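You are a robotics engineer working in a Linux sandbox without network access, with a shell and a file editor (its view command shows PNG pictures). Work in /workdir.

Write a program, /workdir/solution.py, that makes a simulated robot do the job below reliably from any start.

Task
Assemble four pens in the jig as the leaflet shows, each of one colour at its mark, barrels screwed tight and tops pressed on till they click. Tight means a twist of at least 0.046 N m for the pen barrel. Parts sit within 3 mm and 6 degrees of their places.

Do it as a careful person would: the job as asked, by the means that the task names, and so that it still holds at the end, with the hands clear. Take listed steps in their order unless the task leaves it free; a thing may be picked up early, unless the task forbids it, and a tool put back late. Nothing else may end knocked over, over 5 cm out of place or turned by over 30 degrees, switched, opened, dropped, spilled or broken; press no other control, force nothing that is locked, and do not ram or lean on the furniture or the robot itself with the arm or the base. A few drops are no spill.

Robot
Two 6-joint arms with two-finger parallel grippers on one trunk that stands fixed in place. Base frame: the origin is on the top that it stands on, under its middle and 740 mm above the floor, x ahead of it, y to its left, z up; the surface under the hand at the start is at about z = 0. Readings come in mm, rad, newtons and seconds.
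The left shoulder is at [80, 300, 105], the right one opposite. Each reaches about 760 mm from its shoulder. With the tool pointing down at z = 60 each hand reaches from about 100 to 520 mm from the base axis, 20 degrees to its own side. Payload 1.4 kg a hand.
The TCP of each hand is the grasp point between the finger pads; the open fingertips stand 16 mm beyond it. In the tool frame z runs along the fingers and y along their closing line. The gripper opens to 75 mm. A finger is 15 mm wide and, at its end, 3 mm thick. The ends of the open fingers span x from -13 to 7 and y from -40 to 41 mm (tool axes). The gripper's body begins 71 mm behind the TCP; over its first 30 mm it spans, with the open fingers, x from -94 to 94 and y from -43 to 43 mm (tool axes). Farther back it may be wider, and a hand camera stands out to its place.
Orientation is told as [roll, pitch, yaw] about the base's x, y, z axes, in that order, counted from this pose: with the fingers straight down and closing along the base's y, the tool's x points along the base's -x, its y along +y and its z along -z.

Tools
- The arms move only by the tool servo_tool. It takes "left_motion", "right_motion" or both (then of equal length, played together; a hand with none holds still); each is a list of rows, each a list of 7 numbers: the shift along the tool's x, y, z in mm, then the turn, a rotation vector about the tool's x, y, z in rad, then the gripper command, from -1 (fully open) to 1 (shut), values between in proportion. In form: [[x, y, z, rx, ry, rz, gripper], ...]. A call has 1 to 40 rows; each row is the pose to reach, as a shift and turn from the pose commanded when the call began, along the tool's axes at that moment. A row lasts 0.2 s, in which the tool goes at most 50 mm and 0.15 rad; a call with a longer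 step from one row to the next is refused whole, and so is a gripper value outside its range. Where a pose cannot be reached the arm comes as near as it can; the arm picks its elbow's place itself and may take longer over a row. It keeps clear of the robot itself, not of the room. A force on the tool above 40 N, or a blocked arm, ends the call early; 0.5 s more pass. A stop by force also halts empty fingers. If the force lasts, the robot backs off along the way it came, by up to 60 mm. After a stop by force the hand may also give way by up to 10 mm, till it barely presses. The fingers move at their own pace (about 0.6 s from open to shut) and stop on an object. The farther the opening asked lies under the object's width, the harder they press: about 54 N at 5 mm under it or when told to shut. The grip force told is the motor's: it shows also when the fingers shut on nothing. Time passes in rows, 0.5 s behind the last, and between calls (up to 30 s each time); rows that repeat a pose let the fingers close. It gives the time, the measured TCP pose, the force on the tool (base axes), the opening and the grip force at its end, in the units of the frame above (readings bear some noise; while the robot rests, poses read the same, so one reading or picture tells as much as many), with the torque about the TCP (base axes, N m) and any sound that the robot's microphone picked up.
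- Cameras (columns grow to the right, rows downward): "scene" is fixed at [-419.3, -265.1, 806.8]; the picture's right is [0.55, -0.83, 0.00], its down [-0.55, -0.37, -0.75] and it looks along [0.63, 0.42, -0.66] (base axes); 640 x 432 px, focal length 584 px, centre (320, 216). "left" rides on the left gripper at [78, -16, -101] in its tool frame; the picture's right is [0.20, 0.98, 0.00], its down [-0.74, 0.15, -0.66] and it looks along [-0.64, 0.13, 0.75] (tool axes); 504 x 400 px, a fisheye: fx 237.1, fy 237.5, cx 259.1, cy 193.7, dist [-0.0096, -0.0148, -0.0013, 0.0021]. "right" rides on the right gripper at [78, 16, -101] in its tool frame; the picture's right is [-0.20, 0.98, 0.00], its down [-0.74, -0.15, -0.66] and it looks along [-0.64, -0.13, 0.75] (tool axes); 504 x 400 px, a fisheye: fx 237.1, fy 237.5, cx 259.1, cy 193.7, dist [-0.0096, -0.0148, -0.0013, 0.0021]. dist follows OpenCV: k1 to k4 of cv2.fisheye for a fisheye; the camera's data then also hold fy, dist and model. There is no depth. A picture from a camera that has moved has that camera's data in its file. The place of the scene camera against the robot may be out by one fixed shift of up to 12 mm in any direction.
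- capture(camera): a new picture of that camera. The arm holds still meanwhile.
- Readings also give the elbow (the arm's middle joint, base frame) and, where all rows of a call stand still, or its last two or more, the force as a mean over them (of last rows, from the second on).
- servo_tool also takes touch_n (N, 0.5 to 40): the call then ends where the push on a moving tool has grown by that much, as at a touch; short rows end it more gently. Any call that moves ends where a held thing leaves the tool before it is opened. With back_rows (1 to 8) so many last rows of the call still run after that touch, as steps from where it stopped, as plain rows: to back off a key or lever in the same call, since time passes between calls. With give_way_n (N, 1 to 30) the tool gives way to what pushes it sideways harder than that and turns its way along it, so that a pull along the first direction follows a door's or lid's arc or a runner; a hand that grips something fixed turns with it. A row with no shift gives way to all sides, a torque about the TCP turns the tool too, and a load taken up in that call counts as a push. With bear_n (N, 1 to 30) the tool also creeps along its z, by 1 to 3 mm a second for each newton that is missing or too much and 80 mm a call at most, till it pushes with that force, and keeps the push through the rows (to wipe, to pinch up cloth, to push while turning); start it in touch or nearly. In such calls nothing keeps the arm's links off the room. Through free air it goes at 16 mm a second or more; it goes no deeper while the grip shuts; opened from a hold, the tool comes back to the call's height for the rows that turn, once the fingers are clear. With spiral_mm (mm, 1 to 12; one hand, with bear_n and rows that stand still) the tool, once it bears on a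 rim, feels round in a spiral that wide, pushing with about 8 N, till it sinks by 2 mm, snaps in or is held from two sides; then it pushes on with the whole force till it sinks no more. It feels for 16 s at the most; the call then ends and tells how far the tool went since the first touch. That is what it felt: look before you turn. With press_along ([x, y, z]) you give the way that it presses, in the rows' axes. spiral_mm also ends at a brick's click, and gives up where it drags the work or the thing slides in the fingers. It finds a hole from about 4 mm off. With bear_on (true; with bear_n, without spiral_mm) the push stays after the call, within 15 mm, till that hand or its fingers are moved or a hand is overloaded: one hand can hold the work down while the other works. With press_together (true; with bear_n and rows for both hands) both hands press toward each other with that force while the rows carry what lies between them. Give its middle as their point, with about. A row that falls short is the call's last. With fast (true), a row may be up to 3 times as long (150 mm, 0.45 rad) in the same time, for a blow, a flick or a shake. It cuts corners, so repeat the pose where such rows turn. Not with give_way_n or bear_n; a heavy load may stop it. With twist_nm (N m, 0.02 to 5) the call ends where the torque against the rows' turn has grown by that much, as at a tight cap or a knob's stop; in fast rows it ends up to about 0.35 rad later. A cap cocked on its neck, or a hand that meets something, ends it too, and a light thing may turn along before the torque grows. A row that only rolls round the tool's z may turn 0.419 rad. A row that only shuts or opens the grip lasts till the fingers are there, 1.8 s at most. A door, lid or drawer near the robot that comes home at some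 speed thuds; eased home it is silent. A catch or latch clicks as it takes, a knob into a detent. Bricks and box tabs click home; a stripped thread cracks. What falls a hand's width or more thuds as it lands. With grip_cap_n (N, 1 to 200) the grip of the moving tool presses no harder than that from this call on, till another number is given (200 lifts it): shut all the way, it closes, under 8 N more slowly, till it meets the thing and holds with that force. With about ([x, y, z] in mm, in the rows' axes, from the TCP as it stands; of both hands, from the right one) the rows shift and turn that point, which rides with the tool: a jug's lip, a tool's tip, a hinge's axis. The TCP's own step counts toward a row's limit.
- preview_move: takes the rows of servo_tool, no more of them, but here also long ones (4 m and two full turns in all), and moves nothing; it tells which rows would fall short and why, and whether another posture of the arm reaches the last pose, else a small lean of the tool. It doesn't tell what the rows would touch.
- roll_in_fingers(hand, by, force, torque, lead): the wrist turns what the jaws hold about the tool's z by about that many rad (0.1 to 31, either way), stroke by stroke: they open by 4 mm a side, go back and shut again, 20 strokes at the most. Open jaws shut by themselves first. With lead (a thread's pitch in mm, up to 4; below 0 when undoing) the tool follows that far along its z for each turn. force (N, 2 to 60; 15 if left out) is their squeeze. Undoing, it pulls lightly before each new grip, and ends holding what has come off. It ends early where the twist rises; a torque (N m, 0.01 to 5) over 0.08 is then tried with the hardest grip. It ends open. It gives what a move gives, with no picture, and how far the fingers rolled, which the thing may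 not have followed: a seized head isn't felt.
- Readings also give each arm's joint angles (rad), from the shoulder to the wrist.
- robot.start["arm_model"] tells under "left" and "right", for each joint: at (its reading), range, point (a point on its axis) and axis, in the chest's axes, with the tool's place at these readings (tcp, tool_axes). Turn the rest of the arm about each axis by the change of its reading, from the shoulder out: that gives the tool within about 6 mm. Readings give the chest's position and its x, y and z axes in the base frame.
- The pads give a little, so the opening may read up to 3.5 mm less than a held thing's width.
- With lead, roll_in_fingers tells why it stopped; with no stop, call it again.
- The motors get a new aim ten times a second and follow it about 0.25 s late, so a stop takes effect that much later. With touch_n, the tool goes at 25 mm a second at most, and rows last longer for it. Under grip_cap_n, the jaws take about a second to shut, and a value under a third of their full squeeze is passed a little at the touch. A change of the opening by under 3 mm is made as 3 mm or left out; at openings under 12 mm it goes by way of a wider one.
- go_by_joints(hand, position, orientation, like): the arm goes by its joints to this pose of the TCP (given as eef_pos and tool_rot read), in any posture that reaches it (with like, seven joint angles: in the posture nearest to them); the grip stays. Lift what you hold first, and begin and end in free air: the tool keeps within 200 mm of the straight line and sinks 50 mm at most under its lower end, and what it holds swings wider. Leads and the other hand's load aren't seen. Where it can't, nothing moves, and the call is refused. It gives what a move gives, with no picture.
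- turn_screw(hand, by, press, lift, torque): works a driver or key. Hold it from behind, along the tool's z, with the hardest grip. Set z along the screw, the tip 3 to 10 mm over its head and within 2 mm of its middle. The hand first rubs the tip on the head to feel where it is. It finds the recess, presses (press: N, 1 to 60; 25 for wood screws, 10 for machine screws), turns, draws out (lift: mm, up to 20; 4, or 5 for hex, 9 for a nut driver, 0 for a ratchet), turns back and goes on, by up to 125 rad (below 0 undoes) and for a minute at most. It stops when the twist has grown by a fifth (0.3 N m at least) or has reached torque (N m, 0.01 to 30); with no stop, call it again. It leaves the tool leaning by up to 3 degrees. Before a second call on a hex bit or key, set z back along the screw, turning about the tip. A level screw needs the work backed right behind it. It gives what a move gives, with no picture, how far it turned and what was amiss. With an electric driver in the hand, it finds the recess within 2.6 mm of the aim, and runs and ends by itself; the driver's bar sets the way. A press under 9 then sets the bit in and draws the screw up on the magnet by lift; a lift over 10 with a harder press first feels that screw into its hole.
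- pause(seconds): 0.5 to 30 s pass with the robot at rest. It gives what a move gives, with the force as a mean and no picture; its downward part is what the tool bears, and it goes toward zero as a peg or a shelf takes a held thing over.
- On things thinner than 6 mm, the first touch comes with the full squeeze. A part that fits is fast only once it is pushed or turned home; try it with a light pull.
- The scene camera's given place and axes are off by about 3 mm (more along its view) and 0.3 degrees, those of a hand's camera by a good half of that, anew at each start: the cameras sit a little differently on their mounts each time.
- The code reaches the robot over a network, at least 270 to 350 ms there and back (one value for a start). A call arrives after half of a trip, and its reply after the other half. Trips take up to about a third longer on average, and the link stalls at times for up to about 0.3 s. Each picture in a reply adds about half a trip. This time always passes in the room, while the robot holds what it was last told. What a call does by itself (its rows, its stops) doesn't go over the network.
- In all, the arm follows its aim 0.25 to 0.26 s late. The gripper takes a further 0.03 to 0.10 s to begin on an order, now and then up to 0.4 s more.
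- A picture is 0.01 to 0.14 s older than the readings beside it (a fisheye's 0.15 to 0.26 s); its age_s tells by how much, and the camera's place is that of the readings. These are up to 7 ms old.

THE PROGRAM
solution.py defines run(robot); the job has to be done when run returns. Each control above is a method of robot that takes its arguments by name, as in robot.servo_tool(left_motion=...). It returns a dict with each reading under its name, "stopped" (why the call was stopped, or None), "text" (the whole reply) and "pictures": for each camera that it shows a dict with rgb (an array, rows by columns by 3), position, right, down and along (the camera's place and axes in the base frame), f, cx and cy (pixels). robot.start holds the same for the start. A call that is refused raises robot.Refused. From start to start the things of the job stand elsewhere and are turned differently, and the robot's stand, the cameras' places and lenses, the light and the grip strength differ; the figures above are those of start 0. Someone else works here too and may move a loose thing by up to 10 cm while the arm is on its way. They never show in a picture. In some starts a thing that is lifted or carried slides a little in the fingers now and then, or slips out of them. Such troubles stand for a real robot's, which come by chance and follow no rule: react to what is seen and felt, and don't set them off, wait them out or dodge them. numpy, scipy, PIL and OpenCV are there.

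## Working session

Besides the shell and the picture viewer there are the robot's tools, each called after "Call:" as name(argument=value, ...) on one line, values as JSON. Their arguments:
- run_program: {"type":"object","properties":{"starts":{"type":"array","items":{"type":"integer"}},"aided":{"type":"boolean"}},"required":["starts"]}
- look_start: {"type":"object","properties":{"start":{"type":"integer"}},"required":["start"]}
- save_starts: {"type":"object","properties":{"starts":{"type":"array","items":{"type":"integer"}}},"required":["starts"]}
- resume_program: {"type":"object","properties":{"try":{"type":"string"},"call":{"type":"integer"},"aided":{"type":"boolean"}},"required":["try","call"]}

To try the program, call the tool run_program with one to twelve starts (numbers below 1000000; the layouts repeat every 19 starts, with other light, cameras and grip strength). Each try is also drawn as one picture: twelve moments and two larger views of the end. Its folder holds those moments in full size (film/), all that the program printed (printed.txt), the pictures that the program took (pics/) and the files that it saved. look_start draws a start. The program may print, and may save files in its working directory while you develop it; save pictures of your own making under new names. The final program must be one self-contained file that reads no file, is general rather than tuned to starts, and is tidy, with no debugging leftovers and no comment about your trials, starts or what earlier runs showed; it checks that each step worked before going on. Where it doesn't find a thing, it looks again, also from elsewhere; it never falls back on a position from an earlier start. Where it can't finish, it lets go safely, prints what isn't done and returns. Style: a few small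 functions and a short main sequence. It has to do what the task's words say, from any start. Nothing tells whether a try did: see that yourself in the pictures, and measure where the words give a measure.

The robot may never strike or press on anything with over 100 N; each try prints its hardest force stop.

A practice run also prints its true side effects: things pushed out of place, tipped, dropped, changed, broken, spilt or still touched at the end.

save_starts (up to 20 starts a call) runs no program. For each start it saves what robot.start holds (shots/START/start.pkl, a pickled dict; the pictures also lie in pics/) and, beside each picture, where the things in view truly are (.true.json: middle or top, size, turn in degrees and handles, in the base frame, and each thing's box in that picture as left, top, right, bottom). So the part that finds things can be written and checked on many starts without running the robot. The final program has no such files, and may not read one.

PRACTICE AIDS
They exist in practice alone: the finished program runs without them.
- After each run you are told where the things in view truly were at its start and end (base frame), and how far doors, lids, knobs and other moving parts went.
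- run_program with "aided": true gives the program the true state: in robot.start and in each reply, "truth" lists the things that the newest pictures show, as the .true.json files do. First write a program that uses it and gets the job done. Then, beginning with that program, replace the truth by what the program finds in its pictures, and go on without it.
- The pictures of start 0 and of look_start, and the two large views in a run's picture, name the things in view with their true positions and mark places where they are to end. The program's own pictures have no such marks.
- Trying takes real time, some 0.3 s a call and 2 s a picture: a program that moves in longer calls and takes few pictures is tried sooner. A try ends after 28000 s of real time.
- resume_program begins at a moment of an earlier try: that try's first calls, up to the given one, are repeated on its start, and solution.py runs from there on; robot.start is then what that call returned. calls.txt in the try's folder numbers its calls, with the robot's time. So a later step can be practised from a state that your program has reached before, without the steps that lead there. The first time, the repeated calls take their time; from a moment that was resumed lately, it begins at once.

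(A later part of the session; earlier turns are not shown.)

View /tmp/a.png

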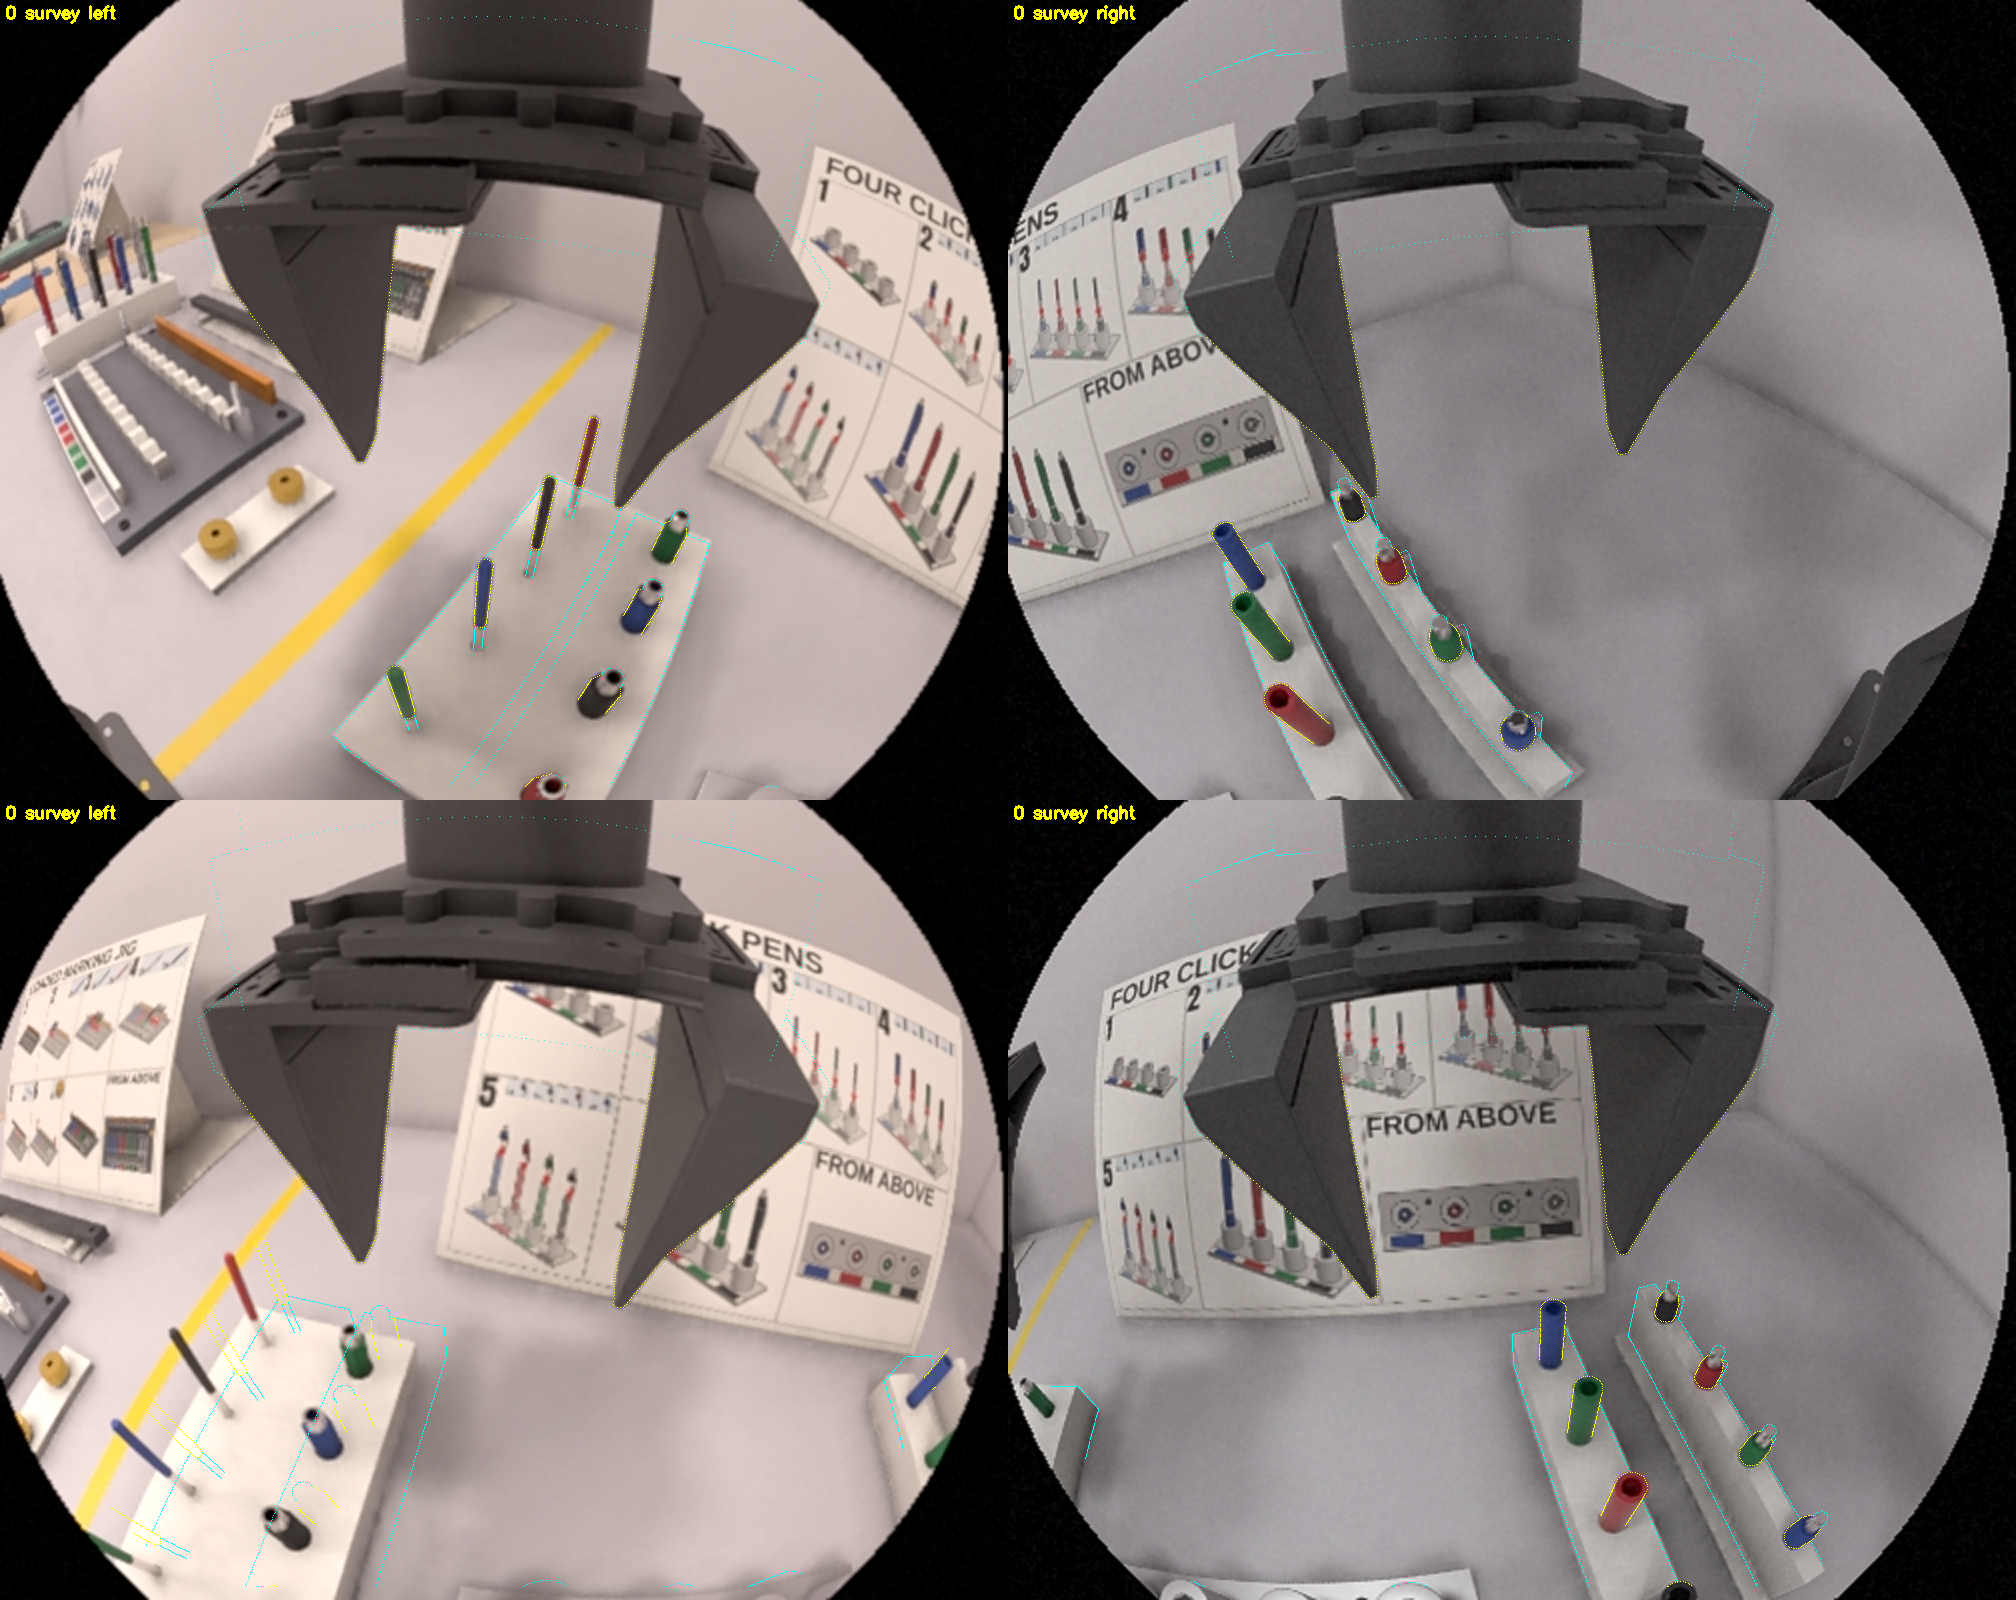

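```bash
cd /workdir/dev; ls -la . src; cat src/1_geometry.py src/2_vision.py
```

```text
.:
total 35208
drwxr-xr-x 3 agent agent     4096 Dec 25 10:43 .
drwxr-xr-x 7 agent agent     4096 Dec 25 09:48 ..
-rw-r--r-- 1 agent agent     1221 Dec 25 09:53 a1.py
-rw-r--r-- 1 agent agent     1158 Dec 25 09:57 a2.py
-rw-r--r-- 1 agent agent     1280 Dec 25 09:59 a3.py
-rw-r--r-- 1 agent agent     1880 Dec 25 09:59 a4.py
-rw-r--r-- 1 agent agent      933 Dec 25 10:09 a5.py
-rw-r--r-- 1 agent agent     2168 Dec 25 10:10 a6.py
-rw-r--r-- 1 agent agent     2324 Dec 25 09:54 base.py
-rw-r--r-- 1 agent agent      283 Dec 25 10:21 build.py
-rw-r--r-- 1 agent agent    33842 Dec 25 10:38 core.py
-rw-r--r-- 1 agent agent     2081 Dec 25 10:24 dbg.py
-rw-r--r-- 1 agent agent     3721 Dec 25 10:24 e1.py
-rw-r--r-- 1 agent agent     8241 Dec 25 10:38 e2.py
-rw-r--r-- 1 agent agent      286 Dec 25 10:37 ed.py
-rw-r--r-- 1 agent agent     2138 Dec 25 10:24 hook.py
-rw-r--r-- 1 agent agent     1558 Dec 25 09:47 kin.py
-rw-r--r-- 1 agent agent     1025 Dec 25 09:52 m1.py
-rw-r--r-- 1 agent agent 35879871 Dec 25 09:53 m2.pkl
-rw-r--r-- 1 agent agent     2733 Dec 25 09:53 m2.py
-rw-r--r-- 1 agent agent     1001 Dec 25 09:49 sheet.py
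drwxr-xr-x 2 agent agent     4096 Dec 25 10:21 src
-rw-r--r-- 1 agent agent      896 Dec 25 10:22 t1.py
-rw-r--r-- 1 agent agent      515 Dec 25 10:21 t2.py
-rw-r--r-- 1 agent agent     1921 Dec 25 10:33 t3.py
-rw-r--r-- 1 agent agent     1051 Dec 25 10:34 t4.py
-rw-r--r-- 1 agent agent      905 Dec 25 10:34 t5.py
-rw-r--r-- 1 agent agent      625 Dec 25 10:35 t6.py
-rw-r--r-- 1 agent agent      996 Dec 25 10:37 t7.py
-rw-r--r-- 1 agent agent      528 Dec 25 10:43 t8.py
-rw-r--r-- 1 agent agent     4255 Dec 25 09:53 vis.py
-rw-r--r-- 1 agent agent      217 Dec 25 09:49 z.py

src:
total 52
drwxr-xr-x 2 agent agent  4096 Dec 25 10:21 .
drwxr-xr-x 3 agent agent  4096 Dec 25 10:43 ..
-rw-r--r-- 1 agent agent  5668 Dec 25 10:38 1_geometry.py
-rw-r--r-- 1 agent agent 10564 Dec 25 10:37 2_vision.py
-rw-r--r-- 1 agent agent  8482 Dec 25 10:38 3_arm.py
-rw-r--r-- 1 agent agent  9128 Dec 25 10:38 4_bench.py
"""Assembles four click pens in their jig: grips, refills, barrels, tops.

The arms' readings are too loose for these parts, so every picture is matched
against a model of the bench, which tells where the hands and parts truly are.
Lengths are in mm; poses are 4 x 4 matrices in the base frame.
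"""
import itertools

import cv2
import numpy as np
from scipy.linalg import expm
from scipy.ndimage import map_coordinates
from scipy.optimize import least_squares
from scipy.spatial import ConvexHull
from scipy.spatial.transform import Rotation

COLOURS = ("blue", "red", "green", "black")
X, Y, Z = np.eye(3)
FINGERS_DOWN = np.diag([-1.0, 1.0, -1.0, 1.0])
inv, norm = np.linalg.inv, np.linalg.norm


class Trouble(Exception):
    """A step that did not work."""


# ---------------------------------------------------------------- geometry

def frame(position=(0, 0, 0), turn=(0, 0, 0)):
    pose = np.eye(4)
    pose[:3, :3] = cv2.Rodrigues(np.array(turn, float))[0]
    pose[:3, 3] = position
    return pose


def frame_of(position, axes):
    return frame(position, Rotation.from_matrix(np.transpose(axes)).as_rotvec())


def turn_of(pose):
    return Rotation.from_matrix(pose[:3, :3]).as_rotvec()


def apply(pose, points):
    return np.asarray(points, float) @ pose[:3, :3].T + pose[:3, 3]


def wrap(angle, period=2 * np.pi):
    return (angle + period / 2) % period - period / 2


def bearing(vector):
    return np.arctan2(vector[1], vector[0])


def hinge(axis, point):
    """The twist that turns about a line."""
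    return np.r_[axis, np.cross(point, axis)]


def slide(axis):
    return np.r_[0, 0, 0, axis]


def motion(twist):
    a, b, c, x, y, z = twist
    return expm(np.array([[0, -c, b, x], [c, 0, -a, y], [-b, a, 0, z], [0, 0, 0, 0]]))


def attitude(heading, tilt):
    """Fingers down, leaning out by tilt toward the compass direction heading."""
    return frame(turn=Z * heading) @ frame(turn=-Y * tilt) @ FINGERS_DOWN


# ---------------------------------------------------------------- shapes

class Solid:
    """A convex piece of a body. The outline of a dark one is measured in pictures."""

    def __init__(self, points, dark=False):
        self.points, self.dark = np.array(points, float), dark
        self.planes = np.unique(ConvexHull(self.points).equations.round(4), axis=0)


def lathe(profile, dark=False, sides=20, at=(0, 0)):
    """A turned solid from its (radius, height) pairs."""
    angles = np.arange(sides) * 2 * np.pi / sides
    ring = np.c_[np.cos(angles), np.sin(angles)]
    return Solid([[*(at + radius * point), height] for radius, height in profile for point in ring], dark)


def rod(radius, low, high, **details):
    return lathe([(radius, low), (radius, high)], **details)


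def block(xs, ys, zs, dark=False):
    return Solid(list(itertools.product(xs, ys, zs)), dark)


def hand_shape(opening):
    sections = [(15.5, 6.2, -5.8, 0.0, 0.0, 2.8, 2.2), (-11.2, 6.3, -29.4, 0.8, 0.9, 7.5, 5.0),
                (-52.0, 6.4, -66.5, 3.3, 3.6, 24.4, 15.0)]
    rings = [[[near, a, z], [far, b, z], [near, c, z], [far, d, z]]
             for z, near, far, a, b, c, d in sections]
    fingers = [Solid((np.array(lower + upper) + Y * opening / 2) * (1, side, 1), dark=True)
               for side in (1, -1) for lower, upper in zip(rings, rings[1:])]
    roots = [block((-66, 7), side * (opening / 2 + np.array([2, 25])), (-66, -52)) for side in (1, -1)]
    return fingers + roots + [block((-94, 5), (-50, 50), (-100, -62)), rod(36, -190, -100, sides=8)]


SHAPES = {
    "grip": [rod(7.09, 16, 50, dark=True, sides=6), rod(4.7, 50, 60), lathe([(2, 0), (6, 16)], sides=8)],
    "refill": [rod(2.6, 53.7, 98, dark=True), rod(2.0, 0, 53.7, sides=8)],
    "barrel": [rod(6.33, 5, 70, dark=True), rod(7, 0, 5)],
    "top": [lathe([(6.35, 30), (6.35, 40), (5.4, 44)], dark=True), rod(3.3, 44, 54, sides=8),
            rod(3.5, 22, 30, sides=8), block((-1.5, 1.5), (-10, -6), (0, 40))],
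    "mark": [block((-19, 19), (-6.63, 6.63), (0, 0.02), dark=True)],
}
FIXTURES = {
    "grip": [block((-100, 100), (-25, 25), (0, 28))],
    "refill": [block((-100, 100), (-25, 25), (0, 28))],
    "barrel": [block((-100, 100), (-16, 16), (0, 30))],
    "top": [block((-100, 100), (-6, 6), (0, 45))],
    "mark": [rod(16, 4, 34, at=(56 * k - 84, 28.8)) for k in range(4)]
    + [rod(3.85, 4, 5, dark=True, at=(x, 41.5)) for x in (-55.8, 55.8)],
}
# Each kind stands in a row of four: pitch, height of the feet, height of the colour in view.
ROWS = {"grip": (50, 3, 40), "refill": (50, 3, 79), "barrel": (50, 3, 51),
        "top": (50, 15, 52), "mark": (56, 4.6, 4.6)}


class Body:
    def __init__(self, kind, colour, solids, pose):
        self.kind, self.colour, self.solids, self.pose = kind, colour, solids, pose

    def __str__(self):
        return f"{self.colour} {self.kind}"

    def point(self, height):
        return apply(self.pose, Z * height)


class Freedom:
    """Ways in which some bodies and cameras may be off together; each twist is one sigma long."""

    def __init__(self, members, twists):
        self.members, self.twists = members, np.transpose(twists)
        self.amount = np.zeros(len(twists))

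    def move(self, step):
        self.amount += step
        shift = motion(self.twists @ step)
        for member in self.members:
            member.pose = shift @ member.pose


def play_of(members, pose, shifts, turns):
    """Freedom to shift along and turn about the axes of a pose."""
    axes, origin = pose[:3, :3].T, pose[:3, 3]
    return Freedom(members, [slide(a) * s for a, s in zip(axes, shifts) if s]
                   + [hinge(a, origin) * s for a, s in zip(axes, turns) if s])


# ---------------------------------------------------------------- pictures

def colour_labels(rgb, strict=1.0):
    """Each pixel's index in COLOURS, or -1. Less strict, it takes pale and shiny ones too."""
    image = cv2.GaussianBlur(rgb.astype(np.float32), (0, 0), 0.8) + 4
    grey = image.mean(2)
    image /= np.median(image[grey > np.percentile(grey, 65)], axis=0)
    r, g, b = image.transpose(2, 0, 1)
    labels = np.full(grey.shape, -1)
    labels[image.max(2) < 0.42 ** strict] = 3
    labels[(b > 1.35 ** strict * g) & (b > 1.5 ** strict * r) & (b > 0.15)] = 0
    labels[(r > 1.7 ** strict * g) & (r > 1.6 ** strict * b) & (r > 0.2)] = 1
    labels[(g > 1.35 ** strict * r) & (g > 1.2 ** strict * b) & (g > 0.12)] = 2
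    return labels


def lookup(labels, pixels):
    return map_coordinates(labels, pixels.T[::-1], order=0, mode="nearest")


def silhouette(points, eye, spacing):
    """Points along the outline of a convex solid as seen from eye, and their directions."""
    rays = points - eye
    ahead = rays.mean(0) / norm(rays.mean(0))
    across = np.cross(ahead, (0.3, 0.5, 0.81))
    flat = np.c_[rays @ across, rays @ np.cross(ahead, across)] / (rays @ ahead)[:, None]
    corners = points[cv2.convexHull((1000 * flat).astype(np.float32), returnPoints=False).ravel()]
    sides = np.roll(corners, -1, axis=0) - corners
    lengths = norm(sides, axis=1)
    ends = np.r_[0, np.cumsum(lengths)]
    marks = np.arange(spacing / 2, ends[-1], spacing)
    side = np.searchsorted(ends, marks) - 1
    directions = sides[side] / lengths[side, None]
    return corners[side] + directions * (marks - ends[side])[:, None], directions


class View:
    """A fisheye picture, with the pose of its camera and the hand that carries it."""

    def __init__(self, picture, pose, hand):
        self.picture, self.pose, self.hand = picture, pose, hand
        self.focal = np.array([picture["f"], picture["fy"]])
        self.centre = np.array([picture["cx"], picture["cy"]])
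        self.lens = np.r_[picture["dist"][::-1], 1]
        self.ink = cv2.GaussianBlur(picture["rgb"].astype(np.float32), (0, 0), 0.6).min(2)
        self.labels, self.tints = colour_labels(picture["rgb"]), colour_labels(picture["rgb"], 0.55)

    def project(self, points):
        local = apply(inv(self.pose), points)
        radius = norm(local[..., :2], axis=-1, keepdims=True) + 1e-9
        angle = np.arctan2(radius, local[..., 2:])
        bent = angle * np.polyval(self.lens, np.minimum(angle, 1.5) ** 2)
        return local[..., :2] / radius * bent * self.focal + self.centre

    def drop(self, pixels, height):
        """Where the rays through these pixels cross a level plane."""
        flat = (pixels - self.centre) / self.focal
        angle = bent = norm(flat, axis=-1, keepdims=True) + 1e-9
        for _ in range(8):
            angle = bent / np.polyval(self.lens, angle ** 2)
        rays = np.c_[flat / bent * np.sin(angle), np.cos(angle)] @ self.pose[:3, :3].T
        return self.pose[:3, 3] + rays * (height - self.pose[2, 3]) / rays[:, 2:]

    def inside(self, pixels, margin=6):
        size = np.array(self.ink.shape[::-1])
        return (((pixels > margin) & (pixels < size - 1 - margin)).all(-1)
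                & (norm(pixels - self.centre, axis=-1) < 246 - margin))

    def visible(self, points, owners, bodies, margin=0.8):
        """Which points lie in the picture with no other solid in front and no dark one behind."""
        clear = self.inside(self.project(points))
        for body in dict.fromkeys([*bodies, self.hand]):
            eye, ends = apply(inv(body.pose), self.pose[:3, 3]), apply(inv(body.pose), points)
            for solid in body.solids:
                outside = solid.planes[:, :3] @ eye + solid.planes[:, 3] - margin
                slope = (ends - eye) @ solid.planes[:, :3].T + 1e-9
                cross = -outside / slope
                enter = np.where(slope < 0, cross, 0).max(1, initial=0)
                leave = np.where(slope > 0, cross, np.inf).min(1, initial=3 if solid.dark else 1)
                clear &= (enter >= leave) | (owners == hash((body, solid)))
        return clear

    def features(self, targets, bodies, outline):
        """Visible points of the targets' dark solids, on their outlines or inside them."""
        found = []
        for k, body in enumerate(targets):
            for solid in (s for s in body.solids if s.dark):
                corners = apply(body.pose, solid.points)
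                points, directions = silhouette(corners, self.pose[:3, 3], 1.5 if outline else 8)
                if not outline:
                    points = 0.5 * points + 0.5 * corners.mean(0)
                found += [(p, d, k, hash((body, solid))) for p, d in zip(points, directions)]
        points, directions, index, owners = map(np.array, zip(*found))
        keep = self.visible(points, owners, bodies)
        return points[keep], directions[keep], index[keep]

    def edges(self, targets, bodies, reach):
        """Looks across the expected outlines for the step from a part to what is behind it."""
        points, directions, index = self.features(targets, bodies, outline=True)
        pixels = self.project(points)
        along = self.project(points + 0.01 * directions) - pixels
        along /= norm(along, axis=1, keepdims=True) + 1e-12
        outward = along[:, ::-1] * (1, -1)
        offsets = np.arange(-reach - 1.5, reach + 1.6, 0.5)
        line = pixels[:, None] + outward[:, None] * offsets[:, None]
        ink = np.mean([map_coordinates(self.ink, (line + k * along[:, None]).T[::-1], order=1).T
                       for k in (-1, 0, 1)], axis=0)
        rise = ink[:, 4:] - ink[:, :-4]
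        peak = np.argmax(rise[:, 1:-1], axis=1) + 1
        a, b, c = (rise[np.arange(len(rise)), peak + k] for k in (-1, 0, 1))
        offset = offsets[2:-2][peak] + 0.25 * (a - c) / np.minimum(a - 2 * b + c, -1e-6)
        pixels = pixels + outward * np.clip(offset, -reach, reach)[:, None]
        colours = np.array([COLOURS.index(body.colour) for body in targets])[index]
        good = ((b > 10) & (b >= a) & (b >= c) & (lookup(self.tints, pixels - 1.5 * outward) == colours)
                & (lookup(self.labels, pixels + 2.5 * outward) != colours))
        local = np.array([inv(body.pose) for body in targets])[index]
        local = np.einsum("nij,nj->ni", local, np.c_[points, np.ones(len(points))])
        return index[good], local[good], pixels[good], outward[good]

    def sensitivity(self, points, index, targets, freedoms):
        """Pixel shift of each point for one sigma of each freedom."""
        pixels = self.project(points)
        slope = np.stack([self.project(points + 0.01 * a) - pixels for a in (X, Y, Z)], -1) / 0.01
        wrench = np.concatenate([np.cross(points[:, None], slope), slope], -1)
        signs = [np.array([(t in f.members) - (self in f.members) for t in targets]) for f in freedoms]
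        return np.concatenate([wrench @ f.twists * sign[index, None, None]
                               for f, sign in zip(freedoms, signs)], -1)

    def distances(self):
        """For each colour, how far each pixel lies from its patches; below zero within them."""
        def spread(mask):
            return cv2.distanceTransform(mask.astype(np.uint8), cv2.DIST_L2, 5)
        return np.array([np.minimum(spread(self.labels != k), 10) - np.minimum(spread(self.labels == k), 2)
                         for k in range(4)])


def advance(freedoms, step):
    for freedom in freedoms:
        freedom.move(step[:len(freedom.amount)])
        step = step[len(freedom.amount):]


def align(views, targets, bodies, freedom):
    """Rough fit: searches one freedom at random till the targets lie on patches of their colours."""
    colours = np.array([COLOURS.index(body.colour) for body in targets])
    marks = []
    for view in views:
        points, _, index = view.features(targets, bodies, outline=False)
        marks.append((view.project(points), view.sensitivity(points, index, targets, [freedom]),
                      colours[index], view.distances()))
    random = np.random.default_rng(0)
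    best = np.zeros((1, len(freedom.amount)))
    for spread in 1.3 * 0.6 ** np.arange(6):
        trials = best[random.integers(len(best), size=800)]
        trials = np.r_[best, trials + spread * random.normal(size=trials.shape)]
        cost = 2 * (trials ** 2).sum(1)
        for pixels, slopes, colour, distances in marks:
            column, row = np.moveaxis(pixels[..., None] + slopes @ trials.T, 1, 0)
            layer = np.broadcast_to(colour[:, None], row.shape)
            cost += map_coordinates(distances, [layer, row, column], order=1, mode="nearest").sum(0)
        best = trials[np.argsort(cost)[:12]]
    freedom.move(best[0])


def fit(views, targets, bodies, freedoms, reaches=(5, 3, 2)):
    """Fine fit: moves the freedoms till the outlines lie on the pictures' edges.

    Returns how many edge points bear out each target."""
    for reach in reaches:
        edges = [view.edges(targets, bodies, reach) for view in views]
        for _ in range(4):
            poses = np.array([body.pose for body in targets])
            slopes, misses = [], []
            for view, (index, local, pixels, outward) in zip(views, edges):
                points = np.einsum("nij,nj->ni", poses[index], local)[:, :3]
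                slope = view.sensitivity(points, index, targets, freedoms)
                slopes.append(np.einsum("ni,nik->nk", outward, slope))
                misses.append(((pixels - view.project(points)) * outward).sum(1))
            slopes, misses = np.vstack(slopes), np.concatenate(misses)
            slopes = np.c_[slopes, np.full(len(misses), 0.2)]  # blur widens or narrows all outlines
            weighted = slopes.T * 2 / (1 + (4 * misses / reach) ** 2)
            amounts = np.concatenate([f.amount for f in freedoms] + [[0]])
            advance(freedoms, np.linalg.solve(weighted @ slopes + np.eye(len(amounts)),
                                              weighted @ misses - amounts))
    index = np.concatenate([e[0] for e in edges])
    return dict(zip(targets, np.bincount(index, np.exp(-(misses / 0.8) ** 2), len(targets))))


def cover(views, body, bodies):
    """The share of a body's visible points that show its colour, and their number."""
    hits = [lookup(view.tints, view.project(view.features([body], bodies, outline=False)[0])) for view in views]
    hits = np.concatenate(hits) == COLOURS.index(body.colour)
    return hits.sum() / max(len(hits), 1), len(hits)
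```

```bash
cd /workdir/dev; cat src/3_arm.py src/4_bench.py
```

```text
# ---------------------------------------------------------------- arms

FRICTION = np.array([12, 20, -25, 18, 11, -13]) / 1000  # how far each joint trails its command, rad
OPEN = 75


class Arm:
    """One arm. Its true joint angles are its readings plus an offset that the pictures tell."""

    def __init__(self, robot, side):
        self.robot, self.side = robot, side
        model = robot.start["arm_model"][side]
        chest = frame_of(robot.start["chest position"], robot.start["chest axes"])
        self.used = [k for k, axis in enumerate(model["axis"]) if any(axis)]
        axes = np.array(model["axis"])[self.used] @ chest[:3, :3].T
        self.axes = axes / norm(axes, axis=1, keepdims=True)
        self.pivots = apply(chest, model["point"])[self.used]
        self.rest = np.array(model["at"])[self.used]
        self.limits = np.array(model["range"])[self.used].T
        self.rest_pose = chest @ frame_of(model["tcp"], model["tool_axes"])
        self.offset, self.doubt = np.zeros(6), 0.04
        self.opening, self.held, self.hold = OPEN, None, None
        self.read(robot.start)
        self.resync()
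        self.nominal_mount = inv(self.command) @ self.camera_pose(robot.start["pictures"][side])
        self.mount = self.nominal_mount

    def forward(self, joints):
        """The tool's pose, and each joint's twist."""
        pose, twists = np.eye(4), []
        for axis, pivot, angle in zip(self.axes, self.pivots, joints - self.rest):
            twists.append(hinge(pose[:3, :3] @ axis, apply(pose, pivot)))
            pose = pose @ frame(pivot, axis * angle) @ frame(-pivot)
        return pose @ self.rest_pose, np.array(twists)

    def inverse(self, pose, joints=None):
        if joints is None:
            joints = self.rest - np.eye(6)[0] * bearing(pose[:3, 3] - self.pivots[0])
        for _ in range(40):
            now, twists = self.forward(joints)
            turn = turn_of(pose @ inv(now))
            error = np.r_[turn, pose[:3, 3] - now[:3, 3] - np.cross(turn, now[:3, 3])]
            step = np.linalg.lstsq(twists.T, error, rcond=None)[0]
            joints = joints + step / max(1, abs(step).max() / 0.4)
            if abs(step).max() < 1e-4:
                return joints
        return joints + np.inf

    def margin(self, pose):
        """How far the joints stay from their limits at a true pose."""
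        joints = self.inverse(pose) - self.offset
        return min((joints - self.limits[0]).min(), (self.limits[1] - joints).min())

    @staticmethod
    def camera_pose(picture):
        return frame_of(picture["position"], [picture[k] for k in ("right", "down", "along")])

    def read(self, reply):
        self.reply = reply
        turn = Rotation.from_euler("xyz", reply[self.side + "_tool_rot"]).as_rotvec()
        self.joints = self.inverse(frame(reply[self.side + "_eef_pos"], turn) @ FINGERS_DOWN,
                                   np.array(reply[self.side + "_joint angles"])[self.used])
        self.width = reply[self.side + "_grip_width"]

    @property
    def pose(self):
        return self.forward(self.joints + self.offset)[0]

    def view(self):
        picture = self.robot.capture(camera=self.side)["pictures"][self.side]
        self.joints = self.inverse(self.camera_pose(picture) @ inv(self.nominal_mount), self.joints)
        view = View(picture, self.pose @ self.mount, Body("hand", "black", hand_shape(self.width), self.pose))
        view.arm, view.joints = self, self.joints
        return view

    def looseness(self, view):
        """The freedom of a view, and of what its hand holds, through the joints' offsets."""
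        twists = self.forward(view.joints + self.offset)[1]
        return Freedom([view, view.hand] + [self.held] * bool(self.held), twists * self.doubt)

    def learn(self, view):
        self.offset = self.inverse(view.hand.pose, view.joints + self.offset) - view.joints

    def calibrate(self, views):
        """Finds the camera's place on the hand from the outline of the open fingers."""
        hand = Body("hand", "black", hand_shape(OPEN), np.eye(4))
        seen = [View(view.picture, self.mount, hand) for view in views]
        fit(seen, [hand], [], [play_of(seen, self.mount, [2] * 3, [0.002] * 3)], (10, 7, 4, 3, 2))
        self.mount = seen[0].pose
        for view in views:
            view.pose = view.hand.pose @ self.mount

    def play(self, path, **options):
        """Runs through joint commands, one a row. False if the robot cut them short."""
        for first in range(0, len(path), 40):
            poses = [self.forward(joints)[0] for joints in path[first:first + 40]]
            steps = [inv(self.command) @ pose for pose in poses]
            rows = [np.r_[s[:3, 3], turn_of(s), 1 - 2 * self.opening / OPEN].tolist() for s in steps]
            self.read(self.robot.servo_tool(**{self.side + "_motion": rows}, **options))
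            self.command, self.aim = poses[-1], path[first:first + 40][-1]
            if self.reply["stopped"] or "out of reach" in self.reply["text"]:
                self.resync()
                return False
        return True

    def resync(self):
        """After a move that the robot steered itself, the command is taken to be where the arm is."""
        self.command, self.aim, self.settled = self.forward(self.joints)[0], self.joints, 0

    def line(self, pose, pace=25):
        """Joint commands along the straight line to a true pose."""
        joints = self.aim + self.offset
        start = self.forward(joints)[0]
        step = inv(start) @ pose
        count = int(max(norm(step[:3, 3]) / pace, norm(turn_of(step)) / 0.08)) + 1
        path = []
        for share in np.arange(1, count + 1) / count:
            joints = self.inverse(start @ frame(step[:3, 3] * share, turn_of(step) * share), joints)
            path.append(joints - self.offset)
        return path

    def arc(self, pose):
        """Joint commands that go evenly to a true pose; they stay within the joints' limits."""
        goal = self.inverse(pose) - self.offset
        twists = self.forward(self.aim)[1]
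        sweep = abs(goal - self.aim)
        reach = norm(twists[:, 3:] + np.cross(twists[:, :3], self.command[:3, 3]), axis=1)
        count = int(max(sweep @ reach / 36, norm(sweep) / 0.07)) + 1
        return list(np.linspace(self.aim, goal, count + 1)[1:])

    def lead(self, path):
        """A path's commands, each ahead by as much as the moving joints trail."""
        steps = np.diff([self.aim] + path, axis=0)
        pace = abs(steps).max(1, keepdims=True) + 1e-4
        return list(path + 0.75 * abs(FRICTION) * np.clip(steps / pace * 10, -1, 1))

    def follow(self, commands, **options):
        if not self.play(commands, **options):
            raise Trouble(f"the {self.side} arm did not get through: {self.reply['stopped'] or 'out of reach'}")

    def move(self, path):
        commands = self.lead(path)
        self.follow(commands + commands[-1:] * 2 + path[-1:])

    def settle(self, path, swings=12):
        """Follows a path and ends in a dying shake, which works the joints' friction off."""
        sizes = np.linspace(1.3, 0.6, swings) * (-1) ** np.arange(swings)
        self.follow(self.lead(path) + [path[-1] + FRICTION * size for size in np.repeat(sizes, 2)] + path[-1:])
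        self.settled += 1
        self.command = self.forward(self.aim + (self.joints - self.aim) / min(self.settled, 4))[0]

    def grip(self, opening, force=200):
        self.opening = opening
        self.play([self.aim] * 12, grip_cap_n=force)

    def heading(self, pose):
        """The compass direction from the arm's base to a pose."""
        return bearing(pose[:3, 3] - self.pivots[0])

    def raised(self, pose, height):
        """The tool over a pose at some height, leaning out as far as it must to get there."""
        axis = frame(turn=Z * self.heading(pose))[:3, 1]
        for lean in np.arange(0, 0.9, 0.04):
            above = frame(turn=-axis * lean) @ pose
            above[:3, 3] = *pose[:2, 3], max(height, pose[2, 3])
            if self.margin(above) > 0.06:
                return above
        raise Trouble(f"the {self.side} arm cannot reach over {pose[:2, 3].round()}")

    def travel(self, pose, height):
        """Up to a height, over, and down to a pose."""
        self.move(self.line(self.raised(self.forward(self.aim + self.offset)[0], height)))
        self.move(self.arc(self.raised(pose, height)))
        return self.line(pose)


# ---------------------------------------------------------------- finding things

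# Where the left hand looks from (x, y, z, heading); the right one does so mirrored.
VIEWPOINTS = [(260, 225, 170, 0), (270, 170, 150, -0.6), (250, 260, 150, 0.4), (310, 130, 170, 0),
              (200, 200, 160, 0), (300, 320, 170, -0.2), (210, 110, 160, 0), (220, 330, 160, 0)]
PINCH = frame(8 * Z)  # the middle of the pads, in the tool's frame


def patches(view, colour):
    """Middles and areas of a colour's patches."""
    _, _, stats, middles = cv2.connectedComponentsWithStats((view.labels == colour).astype(np.uint8))
    keep = 1 + np.flatnonzero(stats[1:, cv2.CC_STAT_AREA] >= 20)
    return middles[keep], stats[keep, cv2.CC_STAT_AREA]


def make_row(kind, pose, colours):
    """A rack or the jig, followed by the four things in it."""
    pitch, foot, _ = ROWS[kind]
    return [Body("fixture", "black", FIXTURES[kind], pose)] + [
        Body(kind, colour, SHAPES[kind], pose @ frame((pitch * (k - 1.5), 0, foot)))
        for k, colour in enumerate(colours)]


def row_guesses(view, kind):
    """Rows that a blue, a red and a green patch at the right spacing may belong to."""
    pitch, _, height = ROWS[kind]
    spots = [view.drop(patches(view, k)[0], height)[:, :2] @ (1, 1j) for k in range(3)]
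    for trio in itertools.product(*[s[(abs(s) < 650) & (s.real > 50)] for s in spots]):
        trio = np.array(trio)
        for slots in itertools.permutations(range(4), 3):
            places = pitch * (np.array(slots) - 1.5)
            spread = places - places.mean()
            direction = spread @ trio / (spread @ spread)
            middle = trio.mean() - direction * places.mean()
            forward = -direction.imag if kind == "mark" else direction.real
            if forward > 0 and abs(abs(direction) - 1) < 0.2 and abs(middle + direction * places - trio).max() < 6:
                colours = [COLOURS[slots.index(k)] if k in slots else "black" for k in range(4)]
                yield make_row(kind, frame((middle.real, middle.imag, 0), Z * np.angle(direction)), colours)


def likeness(view, row):
    """How well a row, moved within the camera's doubt, matches the picture: 0 to 1."""
    freedom = play_of(row, row[0].pose, (3, 3, 10), (0.03, 0.05, 0.03))
    align([view], row[1:], row, freedom)
    support = fit([view], row[1:], row, [freedom], (4, 2))
    points, _, index = view.features(row[1:], row, outline=True)
    shares = []
    for k, body in enumerate(row[1:]):
        pixels = view.project(points[index == k]).astype(np.float32)
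        if len(pixels) < 15:
            return 0
        shares.append(support[body] / len(pixels))
        if body.colour != "black":
            middles, areas = patches(view, COLOURS.index(body.colour))
            ratio = areas[np.argmin(norm(middles - pixels.mean(0), axis=1))] / cv2.contourArea(cv2.convexHull(pixels))
            shares[-1] *= min(ratio, 1 / ratio)
    centre = row[0].pose[:3, 3]
    level = frame(centre - (centre - view.pose[:3, 3]) * centre[2] / (centre[2] - view.pose[2, 3]),
                  Z * bearing(row[0].pose[:, 0])) @ inv(row[0].pose)
    for body in row:
        body.pose = level @ body.pose
    return np.mean(shares) * (min(shares) > 0.1)


def find_rows(view, known):
    """Adds the rows that a view shows well to the known ones."""
    guesses = [(likeness(view, row), row) for kind in ROWS for row in row_guesses(view, kind)
               if norm((row[0].pose - view.pose)[:2, 3]) < 300]
    taken = [row[0].pose for row in known.values()]
    for score, row in sorted(guesses, key=lambda guess: -guess[0]):
        apart = all(abs(apply(inv(pose), row[0].pose[:3, 3])[:2] / (120, 36)).max() > 1 for pose in taken)
        if score > 0.6 and apart:
            taken.append(row[0].pose)
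            known.setdefault(row[1].kind, row)


class Bench:
    """Both arms, and where everything is as far as the pictures have told."""

    def __init__(self, robot):
        self.arms = [Arm(robot, "left"), Arm(robot, "right")]
        self.rows = {}
        self.pens = {colour: [] for colour in COLOURS}

    @property
    def bodies(self):
        return [body for row in self.rows.values() for body in row]

    @property
    def landmarks(self):
        held = [arm.held for arm in self.arms]
        return [body for body in self.bodies if body not in held]

    def part(self, kind, colour):
        return next(body for body in self.rows[kind][1:] if body.colour == colour)

    def socket(self, colour):
        """The pose of the socket behind a colour's mark, at the height of the table."""
        return self.part("mark", colour).pose @ frame((0, 28.8, -ROWS["mark"][1]))

    def survey(self):
        """Finds the jig and the racks, looking from more places while any is missing."""
        views = []
        for number, (x, y, z, heading) in enumerate(VIEWPOINTS):
            if number >= 3 and len(self.rows) == len(ROWS):
                break
            for arm in self.arms:
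                side = np.sign(arm.pivots[0, 1])
                arm.move(arm.arc(frame((x, y * side, z)) @ attitude(heading * side, 0.25)))
                view = arm.view()
                views.append(view)
                if number < 3:
                    arm.calibrate([v for v in views if v.arm is arm])
                if self.rows:
                    freedom = arm.looseness(view)
                    align([view], self.bodies, self.bodies, freedom)
                    fit([view], self.bodies, self.bodies, [freedom])
                find_rows(view, self.rows)
                if self.rows:
                    self.adjust(views)
                    arm.learn(view)
        missing = [kind for kind in ROWS if kind not in self.rows]
        if missing:
            raise Trouble("could not find the row of " + ", ".join(kind + "s" for kind in missing))
        self.find_hexagons(views)
        self.centre(views)

    def adjust(self, views, extra=()):
        rows = [play_of(row, row[0].pose, (10, 10, 0), (0, 0, 0.05)) for row in self.rows.values()]
        leans = [play_of([part], part.pose, (0.3, 0.3, 0), (0.02, 0.02, 0)) for part in self.rows.get("refill", [])[1:]]
        fit(views, self.bodies, self.bodies, [v.arm.looseness(v) for v in views] + rows + leans, (7, 5, 3, 2))

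    def find_hexagons(self, views):
        """How each grip is turned shows in its width from different sides."""
        for grip in self.rows["grip"][1:]:
            start, results = grip.pose, []
            for angle in np.radians(np.arange(0, 60, 12)):
                grip.pose = start @ frame(turn=Z * angle)
                freedom = play_of([grip], grip.pose, (0.3, 0.3, 0), (0, 0, 0.2))
                results.append((fit(views, [grip], self.bodies, [freedom], (2, 2))[grip], grip.pose))
            grip.pose = max(results, key=lambda result: result[0])[1]

    def centre(self, views):
        """Shifts the whole map to where each arm's joint offsets come out most alike in all views."""
        def shift(x):
            return frame((x[0], x[1], 0), Z * x[2] / 300)

        def misfit(x):
            offsets = [np.array([arm.inverse(shift(x) @ v.hand.pose, v.joints) - v.joints
                                 for v in views if v.arm is arm]) for arm in self.arms]
            return np.concatenate([(o - 0.9 * o.mean(0)).ravel() for o in offsets])

        best = shift(least_squares(misfit, np.ones(3), diff_step=0.01).x)
        for thing in self.bodies + views + [view.hand for view in views]:
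            thing.pose = best @ thing.pose
        for view in views:
            view.arm.learn(view)
            view.arm.doubt = 0.012

    def wobbles(self):
        """The pens have some play in their sockets, and so has the last part of each."""
        for colour, pen in self.pens.items():
            if pen:
                yield play_of(pen, self.socket(colour) @ frame(27 * Z), (0.2, 0.2, 0.3), (0.015, 0.015, 0))
            if len(pen) > 1:
                yield play_of(pen[-1:], pen[-1].pose, (0.1, 0.1, 0.5), (0.01, 0.01, 0))

    def look(self, arms, loose=()):
        """Takes a picture with each arm; updates the arms, what they hold, and the loose freedoms."""
        views = [arm.view() for arm in arms]
        bodies = self.bodies + [view.hand for view in views]
        holders = [view for view in views if view.arm.held]
        for view in holders:
            view.arm.held.pose = view.hand.pose @ view.arm.hold
        freedoms = [view.arm.looseness(view) for view in views]
        for view, freedom in zip(views, freedoms):
            align([view], self.landmarks, bodies, freedom)
        for view in holders:
            freedoms.append(play_of([view.arm.held], view.hand.pose @ PINCH, (1, 0.3, 1), (0.015, 0.04, 0.02)))
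            align(views, [view.arm.held], bodies, freedoms[-1])
        self.support = fit(views, self.bodies, bodies, [*freedoms, *self.wobbles(), *loose])
        for view in views:
            view.arm.learn(view)
        for view in holders:
            view.arm.hold = inv(view.hand.pose) @ view.arm.held.pose
        self.views = views
```

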